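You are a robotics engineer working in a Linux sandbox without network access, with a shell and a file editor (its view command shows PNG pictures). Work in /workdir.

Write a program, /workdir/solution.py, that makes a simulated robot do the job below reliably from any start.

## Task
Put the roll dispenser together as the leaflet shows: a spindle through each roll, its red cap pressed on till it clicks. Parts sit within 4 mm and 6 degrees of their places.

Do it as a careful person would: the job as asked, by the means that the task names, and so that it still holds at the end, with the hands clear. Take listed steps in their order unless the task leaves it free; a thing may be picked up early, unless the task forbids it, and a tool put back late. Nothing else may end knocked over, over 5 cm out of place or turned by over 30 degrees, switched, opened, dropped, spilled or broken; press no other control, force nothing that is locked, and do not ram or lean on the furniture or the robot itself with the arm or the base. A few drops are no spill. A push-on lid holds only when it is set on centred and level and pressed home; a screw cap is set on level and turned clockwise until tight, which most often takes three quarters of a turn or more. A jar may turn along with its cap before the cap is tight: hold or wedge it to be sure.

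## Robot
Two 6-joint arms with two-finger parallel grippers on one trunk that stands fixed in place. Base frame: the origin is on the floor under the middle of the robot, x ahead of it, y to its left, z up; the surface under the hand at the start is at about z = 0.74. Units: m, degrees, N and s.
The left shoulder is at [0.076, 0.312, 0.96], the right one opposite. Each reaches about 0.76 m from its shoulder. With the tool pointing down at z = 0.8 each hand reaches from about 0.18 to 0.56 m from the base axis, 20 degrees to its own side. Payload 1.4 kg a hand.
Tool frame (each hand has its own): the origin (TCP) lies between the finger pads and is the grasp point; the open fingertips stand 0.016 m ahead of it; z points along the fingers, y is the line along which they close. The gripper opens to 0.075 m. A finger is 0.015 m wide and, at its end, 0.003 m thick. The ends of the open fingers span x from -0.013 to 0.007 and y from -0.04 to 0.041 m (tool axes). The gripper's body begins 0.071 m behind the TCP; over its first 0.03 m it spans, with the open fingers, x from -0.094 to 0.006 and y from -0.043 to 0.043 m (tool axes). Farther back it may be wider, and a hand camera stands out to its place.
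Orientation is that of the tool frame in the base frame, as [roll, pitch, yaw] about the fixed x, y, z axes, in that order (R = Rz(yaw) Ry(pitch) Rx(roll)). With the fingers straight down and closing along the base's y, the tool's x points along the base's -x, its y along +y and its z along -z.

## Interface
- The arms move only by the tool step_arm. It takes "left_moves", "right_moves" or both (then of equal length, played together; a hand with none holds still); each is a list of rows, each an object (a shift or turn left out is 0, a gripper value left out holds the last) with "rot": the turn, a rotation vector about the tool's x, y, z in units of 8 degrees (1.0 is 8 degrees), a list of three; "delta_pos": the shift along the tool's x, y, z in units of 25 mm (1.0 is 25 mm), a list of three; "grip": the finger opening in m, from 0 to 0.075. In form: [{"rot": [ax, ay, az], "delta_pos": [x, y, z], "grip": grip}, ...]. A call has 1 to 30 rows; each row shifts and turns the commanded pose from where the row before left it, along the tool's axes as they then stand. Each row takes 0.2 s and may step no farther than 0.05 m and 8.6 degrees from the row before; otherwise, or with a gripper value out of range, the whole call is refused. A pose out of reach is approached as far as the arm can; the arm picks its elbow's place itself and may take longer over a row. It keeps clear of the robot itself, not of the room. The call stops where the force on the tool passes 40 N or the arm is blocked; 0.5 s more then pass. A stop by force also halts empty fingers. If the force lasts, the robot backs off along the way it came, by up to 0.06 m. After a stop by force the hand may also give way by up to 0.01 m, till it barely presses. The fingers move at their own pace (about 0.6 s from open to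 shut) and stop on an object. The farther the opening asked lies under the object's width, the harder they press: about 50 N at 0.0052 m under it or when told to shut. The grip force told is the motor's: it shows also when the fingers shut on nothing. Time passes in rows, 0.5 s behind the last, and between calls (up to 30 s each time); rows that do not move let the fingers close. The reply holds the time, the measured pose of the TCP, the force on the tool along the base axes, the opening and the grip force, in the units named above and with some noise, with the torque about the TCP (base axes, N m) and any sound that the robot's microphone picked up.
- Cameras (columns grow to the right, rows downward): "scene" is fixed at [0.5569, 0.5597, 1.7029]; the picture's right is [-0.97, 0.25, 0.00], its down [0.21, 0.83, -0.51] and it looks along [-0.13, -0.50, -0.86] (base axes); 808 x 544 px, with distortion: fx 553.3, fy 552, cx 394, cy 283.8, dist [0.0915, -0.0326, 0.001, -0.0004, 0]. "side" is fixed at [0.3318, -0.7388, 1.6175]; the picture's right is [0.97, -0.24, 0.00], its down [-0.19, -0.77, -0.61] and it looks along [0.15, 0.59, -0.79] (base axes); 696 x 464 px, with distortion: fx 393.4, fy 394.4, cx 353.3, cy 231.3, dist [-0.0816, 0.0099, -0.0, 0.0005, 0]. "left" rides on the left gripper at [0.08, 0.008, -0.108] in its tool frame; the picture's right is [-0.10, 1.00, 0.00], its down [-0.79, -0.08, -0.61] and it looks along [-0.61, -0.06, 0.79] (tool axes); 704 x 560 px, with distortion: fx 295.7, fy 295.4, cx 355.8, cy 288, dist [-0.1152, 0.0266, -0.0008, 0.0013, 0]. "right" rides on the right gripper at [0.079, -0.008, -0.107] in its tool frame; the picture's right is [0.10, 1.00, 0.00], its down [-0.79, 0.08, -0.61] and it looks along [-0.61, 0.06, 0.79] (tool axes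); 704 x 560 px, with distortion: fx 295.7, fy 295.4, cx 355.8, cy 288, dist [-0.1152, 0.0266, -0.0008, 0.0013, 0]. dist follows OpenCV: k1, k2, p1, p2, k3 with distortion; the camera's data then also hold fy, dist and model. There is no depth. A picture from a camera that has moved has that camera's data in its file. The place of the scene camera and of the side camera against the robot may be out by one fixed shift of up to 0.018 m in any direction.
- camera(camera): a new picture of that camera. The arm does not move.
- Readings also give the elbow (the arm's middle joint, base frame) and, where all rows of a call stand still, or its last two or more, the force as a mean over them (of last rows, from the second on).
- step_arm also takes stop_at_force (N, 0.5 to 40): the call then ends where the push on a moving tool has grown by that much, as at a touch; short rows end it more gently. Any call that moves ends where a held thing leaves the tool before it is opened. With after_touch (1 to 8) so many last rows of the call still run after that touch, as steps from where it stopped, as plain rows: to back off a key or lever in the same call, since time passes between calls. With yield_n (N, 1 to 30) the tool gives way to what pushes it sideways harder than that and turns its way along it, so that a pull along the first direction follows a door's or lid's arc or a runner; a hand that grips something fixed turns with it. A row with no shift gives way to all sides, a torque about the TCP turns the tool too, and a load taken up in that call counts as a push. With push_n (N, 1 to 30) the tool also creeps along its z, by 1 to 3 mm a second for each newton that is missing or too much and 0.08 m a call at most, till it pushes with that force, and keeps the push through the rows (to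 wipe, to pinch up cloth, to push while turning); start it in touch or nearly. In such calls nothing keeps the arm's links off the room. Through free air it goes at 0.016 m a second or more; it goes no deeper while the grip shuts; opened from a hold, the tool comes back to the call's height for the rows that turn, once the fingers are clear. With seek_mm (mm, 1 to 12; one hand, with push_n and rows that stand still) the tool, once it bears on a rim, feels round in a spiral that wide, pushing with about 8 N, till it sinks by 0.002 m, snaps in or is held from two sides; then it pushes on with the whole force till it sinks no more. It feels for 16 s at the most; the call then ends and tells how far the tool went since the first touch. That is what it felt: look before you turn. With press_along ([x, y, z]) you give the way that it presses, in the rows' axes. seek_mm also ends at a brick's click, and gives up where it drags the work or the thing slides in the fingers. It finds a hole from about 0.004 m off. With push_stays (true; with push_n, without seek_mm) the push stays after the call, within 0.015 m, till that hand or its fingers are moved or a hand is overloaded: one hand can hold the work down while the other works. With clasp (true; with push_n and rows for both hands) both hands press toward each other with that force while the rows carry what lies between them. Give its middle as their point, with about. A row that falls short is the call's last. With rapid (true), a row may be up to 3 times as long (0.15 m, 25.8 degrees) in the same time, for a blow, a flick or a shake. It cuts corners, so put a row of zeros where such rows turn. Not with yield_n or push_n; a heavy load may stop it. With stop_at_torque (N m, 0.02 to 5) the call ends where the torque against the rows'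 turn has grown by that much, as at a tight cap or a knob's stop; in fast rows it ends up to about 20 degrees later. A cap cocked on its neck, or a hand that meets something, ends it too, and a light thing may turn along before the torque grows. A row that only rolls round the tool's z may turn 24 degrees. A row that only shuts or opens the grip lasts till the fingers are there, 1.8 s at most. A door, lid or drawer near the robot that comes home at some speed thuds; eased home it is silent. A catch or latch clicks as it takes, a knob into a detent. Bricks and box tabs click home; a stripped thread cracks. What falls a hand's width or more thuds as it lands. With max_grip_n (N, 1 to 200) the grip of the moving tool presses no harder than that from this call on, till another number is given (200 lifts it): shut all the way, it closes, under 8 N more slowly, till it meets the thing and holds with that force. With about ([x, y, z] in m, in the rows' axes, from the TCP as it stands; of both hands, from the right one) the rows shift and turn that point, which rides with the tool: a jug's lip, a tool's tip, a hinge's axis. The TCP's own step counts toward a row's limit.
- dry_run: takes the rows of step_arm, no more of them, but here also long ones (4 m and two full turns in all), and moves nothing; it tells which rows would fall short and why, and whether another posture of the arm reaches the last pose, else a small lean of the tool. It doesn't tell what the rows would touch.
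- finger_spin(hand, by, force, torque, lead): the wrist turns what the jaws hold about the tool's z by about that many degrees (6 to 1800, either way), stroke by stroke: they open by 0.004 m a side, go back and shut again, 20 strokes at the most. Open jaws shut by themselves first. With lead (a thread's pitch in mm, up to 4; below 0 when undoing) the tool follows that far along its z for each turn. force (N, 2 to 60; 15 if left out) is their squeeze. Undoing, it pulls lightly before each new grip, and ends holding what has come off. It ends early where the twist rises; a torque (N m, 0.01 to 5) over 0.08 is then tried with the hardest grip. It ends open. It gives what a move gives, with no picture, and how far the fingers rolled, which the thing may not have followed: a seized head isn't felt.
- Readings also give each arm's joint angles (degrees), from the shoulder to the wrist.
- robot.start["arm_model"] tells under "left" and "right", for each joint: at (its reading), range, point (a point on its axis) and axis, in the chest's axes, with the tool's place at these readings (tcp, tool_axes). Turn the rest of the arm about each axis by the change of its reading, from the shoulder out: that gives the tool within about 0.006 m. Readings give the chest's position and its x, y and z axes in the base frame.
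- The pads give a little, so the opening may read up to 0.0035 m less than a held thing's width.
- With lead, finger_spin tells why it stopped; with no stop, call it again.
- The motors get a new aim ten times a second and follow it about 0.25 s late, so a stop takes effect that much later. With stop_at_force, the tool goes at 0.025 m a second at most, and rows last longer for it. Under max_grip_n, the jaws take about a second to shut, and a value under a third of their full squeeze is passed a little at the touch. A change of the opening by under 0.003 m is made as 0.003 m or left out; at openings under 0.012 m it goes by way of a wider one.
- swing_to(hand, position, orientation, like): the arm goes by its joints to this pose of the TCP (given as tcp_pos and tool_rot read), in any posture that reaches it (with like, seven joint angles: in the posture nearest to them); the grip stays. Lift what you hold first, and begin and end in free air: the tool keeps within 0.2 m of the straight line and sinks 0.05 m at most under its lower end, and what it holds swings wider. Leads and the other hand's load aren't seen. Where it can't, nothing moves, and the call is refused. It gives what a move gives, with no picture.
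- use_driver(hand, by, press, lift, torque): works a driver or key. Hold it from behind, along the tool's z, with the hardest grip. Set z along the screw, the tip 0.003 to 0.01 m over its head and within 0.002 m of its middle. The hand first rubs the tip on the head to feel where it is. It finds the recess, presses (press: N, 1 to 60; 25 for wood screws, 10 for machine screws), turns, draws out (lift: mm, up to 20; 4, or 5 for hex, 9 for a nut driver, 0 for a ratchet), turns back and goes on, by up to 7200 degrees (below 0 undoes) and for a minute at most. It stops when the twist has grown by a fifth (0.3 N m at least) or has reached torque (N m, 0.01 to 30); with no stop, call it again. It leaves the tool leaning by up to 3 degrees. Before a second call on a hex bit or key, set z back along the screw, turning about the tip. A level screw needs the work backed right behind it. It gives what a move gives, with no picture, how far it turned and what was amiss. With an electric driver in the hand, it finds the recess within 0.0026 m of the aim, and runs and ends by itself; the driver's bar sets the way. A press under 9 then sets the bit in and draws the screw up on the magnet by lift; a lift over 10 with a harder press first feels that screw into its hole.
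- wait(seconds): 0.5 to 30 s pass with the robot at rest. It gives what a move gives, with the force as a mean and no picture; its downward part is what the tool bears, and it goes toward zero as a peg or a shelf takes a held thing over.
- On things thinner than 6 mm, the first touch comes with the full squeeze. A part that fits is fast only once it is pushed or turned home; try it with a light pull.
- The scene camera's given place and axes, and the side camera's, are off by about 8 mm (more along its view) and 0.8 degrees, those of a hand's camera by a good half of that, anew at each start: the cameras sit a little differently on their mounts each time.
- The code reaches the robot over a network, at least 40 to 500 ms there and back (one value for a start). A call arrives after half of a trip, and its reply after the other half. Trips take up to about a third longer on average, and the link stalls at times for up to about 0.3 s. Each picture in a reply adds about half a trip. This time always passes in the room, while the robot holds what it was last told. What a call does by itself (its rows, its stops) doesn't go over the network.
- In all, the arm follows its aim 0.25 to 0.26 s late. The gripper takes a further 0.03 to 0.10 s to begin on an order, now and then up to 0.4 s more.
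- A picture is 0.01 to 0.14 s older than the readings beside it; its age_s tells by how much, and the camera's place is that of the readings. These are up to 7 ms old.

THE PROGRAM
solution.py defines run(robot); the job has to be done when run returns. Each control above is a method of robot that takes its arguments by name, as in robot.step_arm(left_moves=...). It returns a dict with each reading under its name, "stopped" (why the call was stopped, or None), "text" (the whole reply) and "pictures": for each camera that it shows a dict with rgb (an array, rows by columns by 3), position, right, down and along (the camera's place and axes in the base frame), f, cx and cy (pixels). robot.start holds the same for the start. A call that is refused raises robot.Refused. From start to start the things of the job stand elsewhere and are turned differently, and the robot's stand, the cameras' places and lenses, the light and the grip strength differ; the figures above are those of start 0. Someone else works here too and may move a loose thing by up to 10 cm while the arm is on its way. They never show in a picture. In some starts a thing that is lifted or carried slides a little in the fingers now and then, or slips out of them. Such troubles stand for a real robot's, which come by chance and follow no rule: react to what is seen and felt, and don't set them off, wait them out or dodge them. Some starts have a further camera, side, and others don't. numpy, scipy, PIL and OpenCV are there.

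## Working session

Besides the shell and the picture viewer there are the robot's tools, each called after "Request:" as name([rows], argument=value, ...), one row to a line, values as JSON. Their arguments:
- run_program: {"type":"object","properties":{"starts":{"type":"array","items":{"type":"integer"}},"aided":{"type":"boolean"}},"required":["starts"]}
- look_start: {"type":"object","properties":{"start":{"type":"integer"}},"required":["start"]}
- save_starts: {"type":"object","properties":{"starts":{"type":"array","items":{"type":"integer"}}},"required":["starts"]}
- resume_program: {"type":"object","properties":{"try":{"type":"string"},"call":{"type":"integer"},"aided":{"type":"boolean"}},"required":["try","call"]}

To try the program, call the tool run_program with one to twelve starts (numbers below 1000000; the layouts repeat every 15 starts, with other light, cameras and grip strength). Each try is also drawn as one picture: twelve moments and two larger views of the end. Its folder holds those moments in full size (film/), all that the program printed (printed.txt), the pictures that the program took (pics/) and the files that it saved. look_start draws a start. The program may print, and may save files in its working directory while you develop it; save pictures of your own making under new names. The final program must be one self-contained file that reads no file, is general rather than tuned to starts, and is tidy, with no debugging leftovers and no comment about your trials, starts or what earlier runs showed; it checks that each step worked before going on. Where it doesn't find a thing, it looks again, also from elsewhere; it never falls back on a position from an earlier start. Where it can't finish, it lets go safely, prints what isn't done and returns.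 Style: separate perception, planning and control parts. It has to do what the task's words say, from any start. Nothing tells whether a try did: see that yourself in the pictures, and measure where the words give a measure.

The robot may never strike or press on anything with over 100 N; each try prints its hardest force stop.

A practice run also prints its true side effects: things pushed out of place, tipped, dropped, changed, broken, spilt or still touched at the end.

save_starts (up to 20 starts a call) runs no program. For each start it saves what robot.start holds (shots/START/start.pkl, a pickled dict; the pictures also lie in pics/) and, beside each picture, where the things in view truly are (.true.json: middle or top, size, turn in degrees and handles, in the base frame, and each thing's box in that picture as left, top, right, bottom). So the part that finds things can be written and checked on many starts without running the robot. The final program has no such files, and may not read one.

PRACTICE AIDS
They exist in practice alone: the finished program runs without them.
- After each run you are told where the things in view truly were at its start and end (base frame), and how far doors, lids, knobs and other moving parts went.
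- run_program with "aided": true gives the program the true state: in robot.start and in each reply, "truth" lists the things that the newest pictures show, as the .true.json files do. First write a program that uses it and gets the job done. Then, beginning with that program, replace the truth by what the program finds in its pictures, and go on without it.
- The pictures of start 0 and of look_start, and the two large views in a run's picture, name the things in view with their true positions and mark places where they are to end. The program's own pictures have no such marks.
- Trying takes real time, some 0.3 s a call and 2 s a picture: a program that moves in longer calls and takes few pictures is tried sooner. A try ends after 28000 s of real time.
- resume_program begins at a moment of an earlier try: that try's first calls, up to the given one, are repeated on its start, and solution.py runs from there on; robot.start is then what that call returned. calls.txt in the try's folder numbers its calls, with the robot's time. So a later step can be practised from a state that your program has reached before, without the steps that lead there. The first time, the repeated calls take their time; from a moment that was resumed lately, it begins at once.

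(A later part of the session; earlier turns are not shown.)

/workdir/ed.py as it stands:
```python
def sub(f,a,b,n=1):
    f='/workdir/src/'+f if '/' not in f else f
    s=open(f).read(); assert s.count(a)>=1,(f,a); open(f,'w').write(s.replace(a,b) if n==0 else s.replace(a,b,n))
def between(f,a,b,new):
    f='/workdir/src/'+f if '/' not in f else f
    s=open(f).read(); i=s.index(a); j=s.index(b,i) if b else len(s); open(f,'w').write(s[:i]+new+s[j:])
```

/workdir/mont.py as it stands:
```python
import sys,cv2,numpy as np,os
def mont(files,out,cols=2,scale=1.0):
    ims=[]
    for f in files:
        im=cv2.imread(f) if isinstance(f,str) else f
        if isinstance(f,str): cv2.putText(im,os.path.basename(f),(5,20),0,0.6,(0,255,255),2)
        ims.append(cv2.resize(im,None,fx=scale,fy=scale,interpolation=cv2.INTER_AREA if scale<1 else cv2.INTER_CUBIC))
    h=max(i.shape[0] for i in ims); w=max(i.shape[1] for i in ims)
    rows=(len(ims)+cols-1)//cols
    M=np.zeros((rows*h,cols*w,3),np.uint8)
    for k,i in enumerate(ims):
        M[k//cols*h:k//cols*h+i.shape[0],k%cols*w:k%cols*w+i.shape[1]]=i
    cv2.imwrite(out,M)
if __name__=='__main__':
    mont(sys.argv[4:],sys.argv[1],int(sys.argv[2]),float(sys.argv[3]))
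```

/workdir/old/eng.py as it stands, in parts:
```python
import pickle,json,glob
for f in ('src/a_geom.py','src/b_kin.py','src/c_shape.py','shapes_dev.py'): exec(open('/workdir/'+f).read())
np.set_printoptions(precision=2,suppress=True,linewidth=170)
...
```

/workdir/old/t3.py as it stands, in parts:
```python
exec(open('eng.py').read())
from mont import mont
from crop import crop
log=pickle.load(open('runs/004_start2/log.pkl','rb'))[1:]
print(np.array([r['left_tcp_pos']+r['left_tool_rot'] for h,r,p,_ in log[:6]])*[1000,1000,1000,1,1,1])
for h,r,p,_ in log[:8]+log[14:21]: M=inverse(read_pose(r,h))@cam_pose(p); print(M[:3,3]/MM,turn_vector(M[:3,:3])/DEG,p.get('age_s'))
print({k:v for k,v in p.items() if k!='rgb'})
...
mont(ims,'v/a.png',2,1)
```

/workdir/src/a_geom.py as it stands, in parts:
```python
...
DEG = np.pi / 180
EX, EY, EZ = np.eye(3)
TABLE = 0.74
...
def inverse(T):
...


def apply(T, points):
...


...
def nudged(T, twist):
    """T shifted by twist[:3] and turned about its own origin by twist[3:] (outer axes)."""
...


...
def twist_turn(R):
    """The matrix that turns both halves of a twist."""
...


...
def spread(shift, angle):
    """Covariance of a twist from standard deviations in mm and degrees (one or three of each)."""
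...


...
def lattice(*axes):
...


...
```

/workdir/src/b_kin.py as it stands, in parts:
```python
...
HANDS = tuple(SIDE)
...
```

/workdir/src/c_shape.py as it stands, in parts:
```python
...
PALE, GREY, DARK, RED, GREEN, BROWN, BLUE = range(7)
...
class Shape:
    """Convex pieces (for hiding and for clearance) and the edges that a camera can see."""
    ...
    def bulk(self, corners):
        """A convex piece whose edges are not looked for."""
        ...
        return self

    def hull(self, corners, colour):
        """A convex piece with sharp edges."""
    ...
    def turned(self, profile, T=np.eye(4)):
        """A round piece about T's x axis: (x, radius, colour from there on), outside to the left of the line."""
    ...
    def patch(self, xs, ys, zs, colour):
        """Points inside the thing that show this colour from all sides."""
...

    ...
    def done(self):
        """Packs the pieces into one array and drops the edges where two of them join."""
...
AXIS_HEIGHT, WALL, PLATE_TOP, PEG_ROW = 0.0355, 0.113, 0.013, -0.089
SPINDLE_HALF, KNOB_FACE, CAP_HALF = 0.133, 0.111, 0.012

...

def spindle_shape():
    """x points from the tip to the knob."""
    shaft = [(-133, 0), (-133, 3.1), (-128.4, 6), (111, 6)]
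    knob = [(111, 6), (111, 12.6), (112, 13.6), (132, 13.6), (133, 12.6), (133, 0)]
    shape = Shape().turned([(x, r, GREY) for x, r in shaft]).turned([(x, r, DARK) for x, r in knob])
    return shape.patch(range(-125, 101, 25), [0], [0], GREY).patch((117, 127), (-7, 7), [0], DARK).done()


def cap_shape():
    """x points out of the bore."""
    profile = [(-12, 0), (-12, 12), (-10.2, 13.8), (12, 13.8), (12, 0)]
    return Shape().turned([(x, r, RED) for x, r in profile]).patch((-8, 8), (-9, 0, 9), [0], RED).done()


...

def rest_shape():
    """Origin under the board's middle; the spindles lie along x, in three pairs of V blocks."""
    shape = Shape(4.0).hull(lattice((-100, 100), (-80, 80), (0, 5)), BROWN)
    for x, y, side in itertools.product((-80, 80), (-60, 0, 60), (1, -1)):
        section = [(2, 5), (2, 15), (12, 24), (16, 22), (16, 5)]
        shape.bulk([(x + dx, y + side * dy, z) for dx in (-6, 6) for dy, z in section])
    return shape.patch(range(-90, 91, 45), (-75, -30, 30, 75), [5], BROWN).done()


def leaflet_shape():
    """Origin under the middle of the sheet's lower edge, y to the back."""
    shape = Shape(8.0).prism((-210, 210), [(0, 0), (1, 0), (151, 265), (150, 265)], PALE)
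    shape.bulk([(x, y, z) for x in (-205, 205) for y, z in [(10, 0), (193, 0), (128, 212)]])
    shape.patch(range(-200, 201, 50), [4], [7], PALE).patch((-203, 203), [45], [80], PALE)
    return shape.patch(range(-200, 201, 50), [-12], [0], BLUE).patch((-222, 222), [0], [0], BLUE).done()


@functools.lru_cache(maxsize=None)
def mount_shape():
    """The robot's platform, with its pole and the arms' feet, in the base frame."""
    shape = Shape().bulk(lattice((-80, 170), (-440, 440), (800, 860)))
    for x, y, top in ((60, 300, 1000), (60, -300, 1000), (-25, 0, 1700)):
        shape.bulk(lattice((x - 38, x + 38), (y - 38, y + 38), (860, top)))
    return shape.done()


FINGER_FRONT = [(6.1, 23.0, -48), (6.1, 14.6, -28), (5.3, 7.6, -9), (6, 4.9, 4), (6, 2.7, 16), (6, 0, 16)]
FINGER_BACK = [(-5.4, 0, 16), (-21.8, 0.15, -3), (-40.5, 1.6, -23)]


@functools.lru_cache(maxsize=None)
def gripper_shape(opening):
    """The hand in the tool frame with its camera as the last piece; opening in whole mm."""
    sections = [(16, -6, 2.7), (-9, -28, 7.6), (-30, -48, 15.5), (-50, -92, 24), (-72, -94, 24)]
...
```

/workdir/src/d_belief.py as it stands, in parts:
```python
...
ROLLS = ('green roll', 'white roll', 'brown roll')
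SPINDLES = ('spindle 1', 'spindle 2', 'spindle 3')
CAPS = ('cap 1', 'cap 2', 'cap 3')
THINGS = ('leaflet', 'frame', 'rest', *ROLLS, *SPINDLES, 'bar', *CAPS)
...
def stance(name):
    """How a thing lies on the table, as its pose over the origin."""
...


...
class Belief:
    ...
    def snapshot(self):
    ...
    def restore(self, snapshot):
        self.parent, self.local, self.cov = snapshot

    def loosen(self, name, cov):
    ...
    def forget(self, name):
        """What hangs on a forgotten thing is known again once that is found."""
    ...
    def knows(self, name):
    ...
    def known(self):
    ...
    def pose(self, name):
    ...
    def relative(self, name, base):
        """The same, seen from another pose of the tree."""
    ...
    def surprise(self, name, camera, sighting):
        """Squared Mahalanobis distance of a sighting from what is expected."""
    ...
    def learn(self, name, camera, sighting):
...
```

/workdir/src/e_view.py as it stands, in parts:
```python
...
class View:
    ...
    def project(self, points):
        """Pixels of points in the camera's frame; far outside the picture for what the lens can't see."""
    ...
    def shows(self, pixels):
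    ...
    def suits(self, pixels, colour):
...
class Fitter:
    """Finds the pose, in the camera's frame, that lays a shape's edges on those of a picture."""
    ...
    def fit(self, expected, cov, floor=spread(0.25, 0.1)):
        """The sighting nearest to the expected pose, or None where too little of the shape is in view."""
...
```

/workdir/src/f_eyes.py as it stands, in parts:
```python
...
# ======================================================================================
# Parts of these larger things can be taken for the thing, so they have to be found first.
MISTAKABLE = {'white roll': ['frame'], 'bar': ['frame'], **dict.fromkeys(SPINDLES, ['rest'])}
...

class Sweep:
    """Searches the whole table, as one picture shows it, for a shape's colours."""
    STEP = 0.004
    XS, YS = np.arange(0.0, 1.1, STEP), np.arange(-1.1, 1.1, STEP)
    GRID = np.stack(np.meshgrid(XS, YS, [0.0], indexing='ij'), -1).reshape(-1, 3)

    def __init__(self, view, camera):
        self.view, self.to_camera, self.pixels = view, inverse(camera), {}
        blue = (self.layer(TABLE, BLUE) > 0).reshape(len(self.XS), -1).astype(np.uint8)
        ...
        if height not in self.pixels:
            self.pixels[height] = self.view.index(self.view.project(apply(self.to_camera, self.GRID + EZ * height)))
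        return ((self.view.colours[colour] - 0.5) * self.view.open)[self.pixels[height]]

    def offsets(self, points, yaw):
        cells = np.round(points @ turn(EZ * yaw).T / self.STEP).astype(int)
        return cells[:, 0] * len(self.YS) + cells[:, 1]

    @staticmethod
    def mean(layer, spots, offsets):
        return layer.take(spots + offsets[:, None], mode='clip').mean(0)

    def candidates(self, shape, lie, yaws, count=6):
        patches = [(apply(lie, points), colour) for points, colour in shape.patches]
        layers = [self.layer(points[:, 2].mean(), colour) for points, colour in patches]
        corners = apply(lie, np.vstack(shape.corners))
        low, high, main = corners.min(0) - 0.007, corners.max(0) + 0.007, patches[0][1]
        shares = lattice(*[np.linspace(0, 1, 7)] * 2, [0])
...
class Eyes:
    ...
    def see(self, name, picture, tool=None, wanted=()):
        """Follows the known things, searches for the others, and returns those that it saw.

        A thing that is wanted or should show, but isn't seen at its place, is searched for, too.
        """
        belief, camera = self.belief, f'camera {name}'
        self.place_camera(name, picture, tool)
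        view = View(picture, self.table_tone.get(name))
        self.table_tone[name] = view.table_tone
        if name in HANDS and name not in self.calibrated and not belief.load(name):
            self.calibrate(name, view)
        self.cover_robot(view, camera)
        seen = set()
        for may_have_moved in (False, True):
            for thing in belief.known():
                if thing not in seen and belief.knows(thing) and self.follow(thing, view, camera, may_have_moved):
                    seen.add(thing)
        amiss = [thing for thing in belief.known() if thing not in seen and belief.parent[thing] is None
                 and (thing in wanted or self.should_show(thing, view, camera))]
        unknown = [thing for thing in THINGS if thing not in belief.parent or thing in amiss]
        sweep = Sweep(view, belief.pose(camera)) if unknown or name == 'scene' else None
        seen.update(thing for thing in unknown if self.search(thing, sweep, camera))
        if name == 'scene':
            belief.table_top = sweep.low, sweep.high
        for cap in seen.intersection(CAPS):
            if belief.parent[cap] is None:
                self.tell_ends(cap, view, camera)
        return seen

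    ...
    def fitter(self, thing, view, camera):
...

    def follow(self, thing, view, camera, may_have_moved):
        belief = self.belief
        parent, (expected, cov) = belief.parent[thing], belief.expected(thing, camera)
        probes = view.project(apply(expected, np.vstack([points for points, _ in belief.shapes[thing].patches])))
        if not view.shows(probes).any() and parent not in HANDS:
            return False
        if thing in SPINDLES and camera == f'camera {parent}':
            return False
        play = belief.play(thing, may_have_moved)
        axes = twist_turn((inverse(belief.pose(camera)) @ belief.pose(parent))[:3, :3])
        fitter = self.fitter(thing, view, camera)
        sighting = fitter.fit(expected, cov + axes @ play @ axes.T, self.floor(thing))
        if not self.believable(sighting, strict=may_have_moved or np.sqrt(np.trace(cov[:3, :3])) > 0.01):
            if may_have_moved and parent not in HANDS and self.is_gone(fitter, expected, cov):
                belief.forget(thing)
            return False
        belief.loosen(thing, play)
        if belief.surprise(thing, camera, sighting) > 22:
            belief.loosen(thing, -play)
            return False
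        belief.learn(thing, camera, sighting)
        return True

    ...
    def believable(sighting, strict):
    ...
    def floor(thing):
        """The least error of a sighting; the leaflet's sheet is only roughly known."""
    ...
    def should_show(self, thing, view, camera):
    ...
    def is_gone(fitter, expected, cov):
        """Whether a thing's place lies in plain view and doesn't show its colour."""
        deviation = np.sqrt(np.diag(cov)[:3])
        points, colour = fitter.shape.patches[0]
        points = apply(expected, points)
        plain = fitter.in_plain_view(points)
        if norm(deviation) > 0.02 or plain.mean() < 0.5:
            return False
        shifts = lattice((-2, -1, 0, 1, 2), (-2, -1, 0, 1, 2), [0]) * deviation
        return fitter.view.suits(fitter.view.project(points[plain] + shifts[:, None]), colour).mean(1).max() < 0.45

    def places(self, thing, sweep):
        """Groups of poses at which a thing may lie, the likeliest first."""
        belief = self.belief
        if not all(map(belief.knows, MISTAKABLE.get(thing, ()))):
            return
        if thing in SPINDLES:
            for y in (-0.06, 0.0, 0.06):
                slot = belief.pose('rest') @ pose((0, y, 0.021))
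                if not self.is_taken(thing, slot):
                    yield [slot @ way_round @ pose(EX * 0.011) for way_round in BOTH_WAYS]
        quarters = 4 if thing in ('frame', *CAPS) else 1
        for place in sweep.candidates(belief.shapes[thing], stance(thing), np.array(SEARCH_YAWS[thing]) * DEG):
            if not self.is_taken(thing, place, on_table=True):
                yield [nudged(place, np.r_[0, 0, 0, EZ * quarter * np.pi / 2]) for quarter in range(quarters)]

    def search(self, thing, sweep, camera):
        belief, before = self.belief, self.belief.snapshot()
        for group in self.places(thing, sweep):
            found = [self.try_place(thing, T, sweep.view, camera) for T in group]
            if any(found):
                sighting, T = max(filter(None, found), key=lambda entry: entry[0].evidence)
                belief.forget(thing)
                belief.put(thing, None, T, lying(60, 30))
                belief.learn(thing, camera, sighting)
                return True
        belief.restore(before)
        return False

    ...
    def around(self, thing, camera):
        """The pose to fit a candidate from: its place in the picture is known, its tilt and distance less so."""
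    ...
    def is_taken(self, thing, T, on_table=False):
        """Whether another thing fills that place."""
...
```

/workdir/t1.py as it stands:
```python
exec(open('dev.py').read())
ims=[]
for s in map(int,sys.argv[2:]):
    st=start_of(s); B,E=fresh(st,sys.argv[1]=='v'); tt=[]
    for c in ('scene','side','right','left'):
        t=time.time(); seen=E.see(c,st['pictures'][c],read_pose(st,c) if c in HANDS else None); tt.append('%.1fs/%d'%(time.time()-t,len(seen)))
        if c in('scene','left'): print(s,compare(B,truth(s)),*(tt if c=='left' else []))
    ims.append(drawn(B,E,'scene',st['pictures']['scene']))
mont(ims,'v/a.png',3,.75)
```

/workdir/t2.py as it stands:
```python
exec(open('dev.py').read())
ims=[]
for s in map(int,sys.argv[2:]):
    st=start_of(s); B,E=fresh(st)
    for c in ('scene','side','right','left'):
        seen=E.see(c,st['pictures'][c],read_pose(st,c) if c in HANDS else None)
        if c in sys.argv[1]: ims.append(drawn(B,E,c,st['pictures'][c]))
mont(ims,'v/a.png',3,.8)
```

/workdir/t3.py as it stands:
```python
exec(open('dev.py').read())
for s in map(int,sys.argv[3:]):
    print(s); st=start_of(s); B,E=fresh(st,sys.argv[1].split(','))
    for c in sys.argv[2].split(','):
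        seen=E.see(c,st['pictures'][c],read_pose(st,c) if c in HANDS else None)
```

View /workdir/v/a.png

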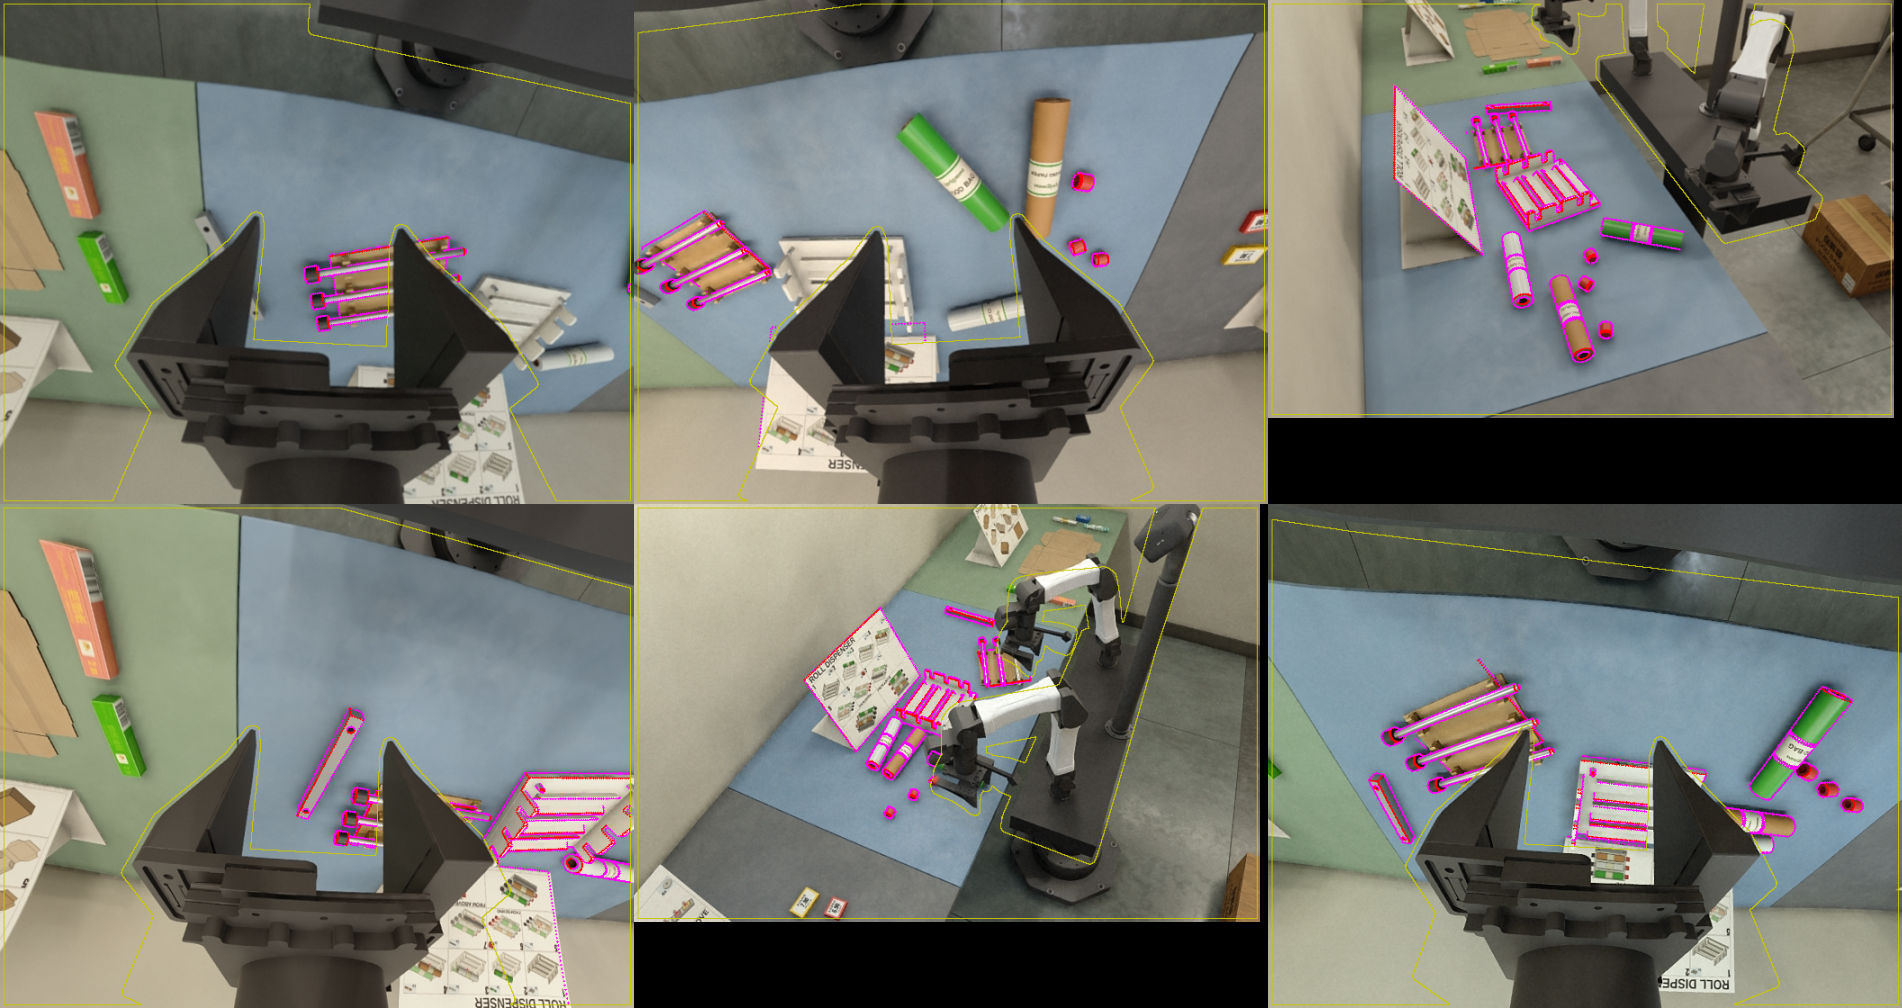

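```bash
cd /workdir; python3 - <<'E'
from ed import *
between('c_shape.py','def spindle_shape','def cap_shape','''def with_spindle(shape, T):
    """x points from the tip to the knob."""
    shaft = [(-133, 0), (-133, 3.1), (-128.4, 6), (111, 6)]
    knob = [(111, 6), (111, 12.6), (112, 13.6), (132, 13.6), (133, 12.6), (133, 0)]
    return shape.turned([(x, r, GREY) for x, r in shaft], T).turned([(x, r, DARK) for x, r in knob], T)


def spindle_shape():
    shape = with_spindle(Shape(), np.eye(4))
    return shape.patch(range(-125, 101, 25), [0], [0], GREY).patch((117, 127), (-7, 7), [0], DARK).done()


''')
between('c_shape.py','def rest_shape','def leaflet_shape','''@functools.lru_cache(maxsize=None)
def rest_shape(loaded=False):
    """Origin under the board's middle; the spindles lie along x, in three pairs of V blocks."""
    shape = Shape(4.0).hull(lattice((-100, 100), (-80, 80), (0, 5)), BROWN)
    for x, y, side in itertools.product((-80, 80), (-60, 0, 60), (1, -1)):
        section = [(2, 5), (2, 15), (12, 24), (16, 22), (16, 5)]
        shape.bulk([(x + dx, y + side * dy, z) for dx in (-6, 6) for dy, z in section])
    shape.patch(range(-90, 91, 45), (-75, -30, 30, 75), [5], BROWN)
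    if loaded:
        for slot in REST_SLOTS:
            with_spindle(shape, slot)
        shape.patch((128, 138), (-60, 0, 60), [21], DARK).patch(range(-110, 111, 55), (-60, 0, 60), [21], GREY)
    return shape.done()


''')
sub('c_shape.py','''SPINDLE_HALF, KNOB_FACE''','''REST_SLOTS = [pose((0.011, y, 0.021)) for y in (-0.06, 0.0, 0.06)]
SPINDLE_HALF, KNOB_FACE''')
between('f_eyes.py','# Parts of these larger','class Sweep','''# Things that look like no other, and so can show where a camera stands.
LANDMARKS = ('frame', *ROLLS, 'bar')
# Parts of these larger things can be taken for the thing, so they have to be found first.
MISTAKABLE = {'white roll': ['frame'], 'bar': ['frame'], **dict.fromkeys(SPINDLES, ['rest'])}
SEARCH_YAWS = {'leaflet': range(-140, -39, 2), **dict.fromkeys(('rest', *SPINDLES), range(0, 360, 4)),
               **dict.fromkeys(('frame', 'bar', *ROLLS), range(0, 180, 4)), **dict.fromkeys(CAPS, range(0, 180, 10))}


''')
between('f_eyes.py','        seen = set()\n','        if name == \'scene\':\n            belief.table_top','''        before = belief.snapshot()
        seen, amiss = self.follow_all(view, camera, wanted)
        if self.is_astray(seen, amiss):
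            belief.restore(before)
            belief.loosen(*((f'joints {name}', np.eye(6) * (1.5 * DEG) ** 2) if name in HANDS else (camera, spread(6, 0.6))))
            seen, amiss = self.follow_all(view, camera, wanted)
            if self.is_astray(seen, amiss):
                belief.restore(before)
                return set()
        if belief.known() and min(self.doubt(thing, camera) for thing in belief.known()) > 0.015:
            return seen
        unknown = [thing for thing in THINGS if thing not in belief.parent or thing in amiss and belief.parent[thing] is None]
        sweep = Sweep(view, belief.pose(camera)) if unknown or name == 'scene' else None
        seen.update(thing for thing in unknown if self.search(thing, sweep, camera))
''')
between('f_eyes.py','    def follow(self','    @staticmethod\n    def believable','''    def doubt(self, thing, camera):
        return np.sqrt(np.trace(self.belief.expected(thing, camera)[1][:3, :3]))

    def follow_all(self, view, camera, wanted):
        """Returns the things that were seen, and those that should have been."""
        belief, seen = self.belief, set()
        things = [thing for thing in belief.known() if self.is_in_view(thing, view, camera)]
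        due = [thing for thing in things if thing in wanted or thing != 'rest' and self.should_show(thing, view, camera)]

        def rank(thing):
            if thing not in LANDMARKS:
                return 1 + (thing in ('leaflet', 'rest'))
            sighting = self.doubt(thing, camera) > 0.01 and self.sight(thing, view, camera, np.zeros((6, 6)), True)
            return -sighting.matched ** 2 * sighting.share * (1.5 if thing == 'frame' else 1) if sighting else 0
        things.sort(key=rank)
        for may_have_moved, thing in itertools.product((False, True), things):
            if thing not in seen and belief.knows(thing) and (seen or thing in LANDMARKS or self.doubt(thing, camera) < 0.012):
                if self.follow(thing, view, camera, may_have_moved):
                    seen.add(thing)
        return seen, set(due) - seen

    @staticmethod
    def is_astray(seen, amiss):
        """Where most things fail to show, the camera's place is wrong rather than theirs."""
        return len(amiss & {*ROLLS, *CAPS}) > max(1, len(seen & {'frame', *ROLLS, *CAPS}))

    def is_in_view(self, thing, view, camera):
        belief = self.belief
        if belief.parent[thing] in HANDS:
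            return thing not in SPINDLES or camera != f'camera {belief.parent[thing]}'
        points = np.vstack([points for points, _ in belief.shapes[thing].patches])
        return view.shows(view.project(apply(belief.relative(thing, camera)[0], points))).any()

    def sight(self, thing, view, camera, play, strict):
        """A believable sighting of a known thing that has this much play on its parent, or None."""
        belief = self.belief
        expected, cov = belief.expected(thing, camera)
        axes = twist_turn((inverse(belief.pose(camera)) @ belief.pose(belief.parent[thing]))[:3, :3])
        sighting = self.fitter(thing, view, camera).fit(expected, cov + axes @ play @ axes.T, self.floor(thing))
        return sighting if self.believable(sighting, strict) else None

    def follow(self, thing, view, camera, may_have_moved):
        belief = self.belief
        play = belief.play(thing, may_have_moved)
        sighting = self.sight(thing, view, camera, play, may_have_moved or self.doubt(thing, camera) > 0.01)
        if sighting is None:
            if may_have_moved and belief.parent[thing] not in HANDS and thing != 'rest' and self.is_gone(thing, view, camera):
                belief.forget(thing)
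            return False
        belief.loosen(thing, play)
        if belief.surprise(thing, camera, sighting) > 22:
            belief.loosen(thing, -play)
            return False
        belief.learn(thing, camera, sighting)
        return True

''')
between('f_eyes.py','    @staticmethod\n    def is_gone','        deviation = np','''    def is_gone(self, thing, view, camera):
        """Whether a thing's place lies in plain view and doesn't show its colour."""
        fitter, (expected, cov) = self.fitter(thing, view, camera), self.belief.expected(thing, camera)
''')
sub('f_eyes.py','return fitter.view.suits(fitter.view.project(points[plain]','return view.suits(view.project(points[plain]')
between('f_eyes.py','        if thing in SPINDLES:\n            for y','    def search(','''        lies = [stance(thing)]
        if thing in SPINDLES:
            yield from ([T] for T in belief.pose('rest') @ REST_SLOTS if not self.is_taken(thing, T))
            lies.append(pose(EZ * TABLE) @ REST_SLOTS[1])
        quarters = 4 if thing in ('frame', *CAPS) else 1
        for k, lie in enumerate(lies):
            for place in sweep.candidates(self.sought_shape(thing), lie, np.array(SEARCH_YAWS[thing]) * DEG):
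                if not self.is_taken(thing, place, on_table=k == 0):
                    yield [nudged(place, np.r_[0, 0, 0, EZ * quarter * np.pi / 2]) for quarter in range(quarters)]

    def sought_shape(self, thing):
        """The rest is searched for once, while the spindles still lie on it."""
        return rest_shape(True) if thing == 'rest' else self.belief.shapes[thing]

''')
sub('f_eyes.py','''            fitter = self.fitter(thing, view, camera)
            sighting = fitter.fit(*self.around(''','''            fitter = Fitter(view, self.sought_shape(thing), self.fitter(thing, view, camera).others)
            sighting = fitter.fit(*self.around(''')
sub('d_belief.py','''        self.parent, self.local, self.cov = snapshot
''','''        self.parent, self.local, self.cov = (part.copy() for part in snapshot)
''')
E
python3 t1.py q 0 1 2 3 4 5 6 7 8 9 10 11 12 13 14 2>&1 | cut -c1-200 | awk 'NR%2==0'
```

```text
0 leaflet:(0.722 -0.064 -85) frame:2/0 rest:3/0 green:3/0 white:1/0 brown:1/0 s1:3/0 s2:3/0 s3:3/0 bar:5/0 c1:1/-1 c2:1/-179 c3:0/0 5.3s/12 1.1s/11 1.5s/12 1.0s/8
1 leaflet:(0.691 0.229 -94) frame:3/0 rest:2/0 green:5/0 white:2/0 brown:4/0 s1:3/0 s2:4/0 s3:6/0 bar:3/0 c1:5/0 c2:5/0 c3:4/0 3.6s/13 1.0s/12 1.6s/8 1.2s/10
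2 leaflet:(0.698 0.038 -89) frame:7/0 rest:8/0 green:5/0 white:5/0 brown:5/0 s1:6/0 s2:7/0 s3:6/0 bar:7/0 c1:4/0 c2:5/0 c3:5/-179 3.3s/13 1.0s/9 1.6s/12 1.3s/10
3 leaflet:(0.741 0.090 -90) frame:4/0 rest:6/0 green:6/0 white:7/0 brown:7/0 s1:5/0 s2:6/0 s3:7/0 bar:7/0 c1:6/-177 c2:6/179 c3:6/-178 4.8s/9 1.9s/9 1.3s/0 1.5s/13
4 leaflet:(0.627 -0.284 -88) frame:3/0 rest:1/0 green:4/0 white:5/0 brown:4/0 s1:3/0 s2:3/0 s3:2/0 bar:2/0 c1:5/1 c2:5/-176 c3:5/0 3.7s/6 1.7s/13 1.5s/11 1.3s/12
5 leaflet:(0.732 -0.383 -75) frame:12/0 rest:11/0 green:14/0 white:14/0 brown:14/0 s1:12/0 s2:11/0 s3:11/0 bar:10/0 c1:15/1 c2:15/2 c3:13/0 3.2s/13 1.2s/13 1.2s/11 1.2s/7
6 leaflet:(0.730 0.115 -86) frame:15/0 rest:15/0 green:15/0 white:20/0 brown:18/0 s1:14/0 s2:14/0 s3:15/0 bar:14/0 c1:17/0 c2:16/0 c3:16/0 4.3s/11 1.3s/13 1.4s/7 1.5s/13
7 leaflet:(0.725 -0.064 -79) frame:4/0 rest:4/0 green:5/0 white:8/0 brown:7/0 s1:2/0 s2:3/0 s3:2/0 bar:3/0 c1:8/0 c2:7/0 c3:6/-179 3.7s/9 1.7s/13 1.8s/12 1.3s/5
8 leaflet:(0.743 0.140 -78) frame:1/0 rest:2/0 green:1/0 white:3/0 brown:3/0 s1:0/0 s2:1/0 s3:2/0 bar:3/0 c1:3/0 c2:3/-178 c3:2/-177 2.7s/13 1.0s/10 1.7s/9 1.5s/12
9 leaflet:(0.713 0.050 -92) frame:11/0 rest:11/0 green:8/0 white:10/0 brown:9/0 s1:11/0 s2:10/0 s3:10/0 bar:12/0 c1:8/0 c2:9/0 c3:10/0 5.0s/8 1.8s/13 1.2s/8 1.1s/10
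10 leaflet:(0.671 0.276 -89) frame:7/0 rest:7/0 green:5/0 white:6/0 brown:6/0 s1:9/0 s2:8/0 s3:309/-92 bar:383/-87 c1:5/0 c2:4/0 c3:4/1 5.0s/12 1.3s/13 4.3s/8 2.8s/7
11 leaflet:(0.737 -0.239 -83) frame:7/0 rest:8/0 green:5/0 white:6/0 brown:8/0 s1:7/0 s2:9/0 s3:7/0 bar:9/0 c1:9/3 c2:7/-1 c3:7/0 6.9s/12 1.2s/13 1.2s/7 0.9s/7
12 leaflet:(0.769 -0.052 -95) frame:8/0 rest:9/0 green:6/0 white:7/0 brown:4/0 s1:9/0 s2:9/0 s3:9/0 bar:- c1:5/0 c2:5/-1 c3:5/178 2.8s/6 1.6s/10 0.2s/0 2.6s/12
13 leaflet:(0.724 0.122 -94) frame:7/0 rest:9/0 green:5/0 white:5/0 brown:4/0 s1:9/0 s2:8/0 s3:9/0 bar:10/0 c1:3/0 c2:5/0 c3:5/0 4.9s/12 2.3s/10 1.5s/13 1.3s/9
14 leaflet:(0.714 -0.322 -89) frame:7/0 rest:6/0 green:8/0 white:10/0 brown:8/0 s1:6/0 s2:6/0 s3:7/0 bar:5/0 c1:10/-1 c2:9/0 c3:8/0 3.3s/13 1.0s/11 1.6s/12 0.9s/6
```

```bash
cd /workdir; python3 t3.py "bar,spindle 3" scene,side,right,left 10 | cut -c1-100 | awk 'NF==1 || ($5>"m0.6") || ($6>"m0.6" && $2=="3") || NR<8' | head -40; python3 t2.py side,right,left 10
```

```text
10
    spindle 3 side sd3.9 236 m0.33 c0.53 e-18 sh1.00 surp 3.4 [ 631.94 -251.1   762.39]
    spindle 3 side sd11.8 234 m0.72 c0.83 e123 sh1.00 surp 170.2 [ 635.85 -274.24  762.07]
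    bar right sd40.0 223 m0.35 c0.46 e-19 sh1.00 surp 2.8 [309.61  13.38 759.57]
    bar right sd3.0 167 m0.56 c0.68 e42 sh0.75 surp 1.5 [332.84   2.75 750.89]
    spindle 3 right sd3.4 132 m0.40 c0.42 e3 sh0.52 surp 9.2 [ 648.09 -267.95  764.9 ]
    spindle 3 right sd11.7 147 m0.46 c0.57 e11 sh0.58 surp 65.7 [ 631.92 -264.72  760.65]
    bar left sd2.1 110 m0.76 c0.73 e68 sh0.47 surp 17.8 [332.51   4.63 754.01]
```

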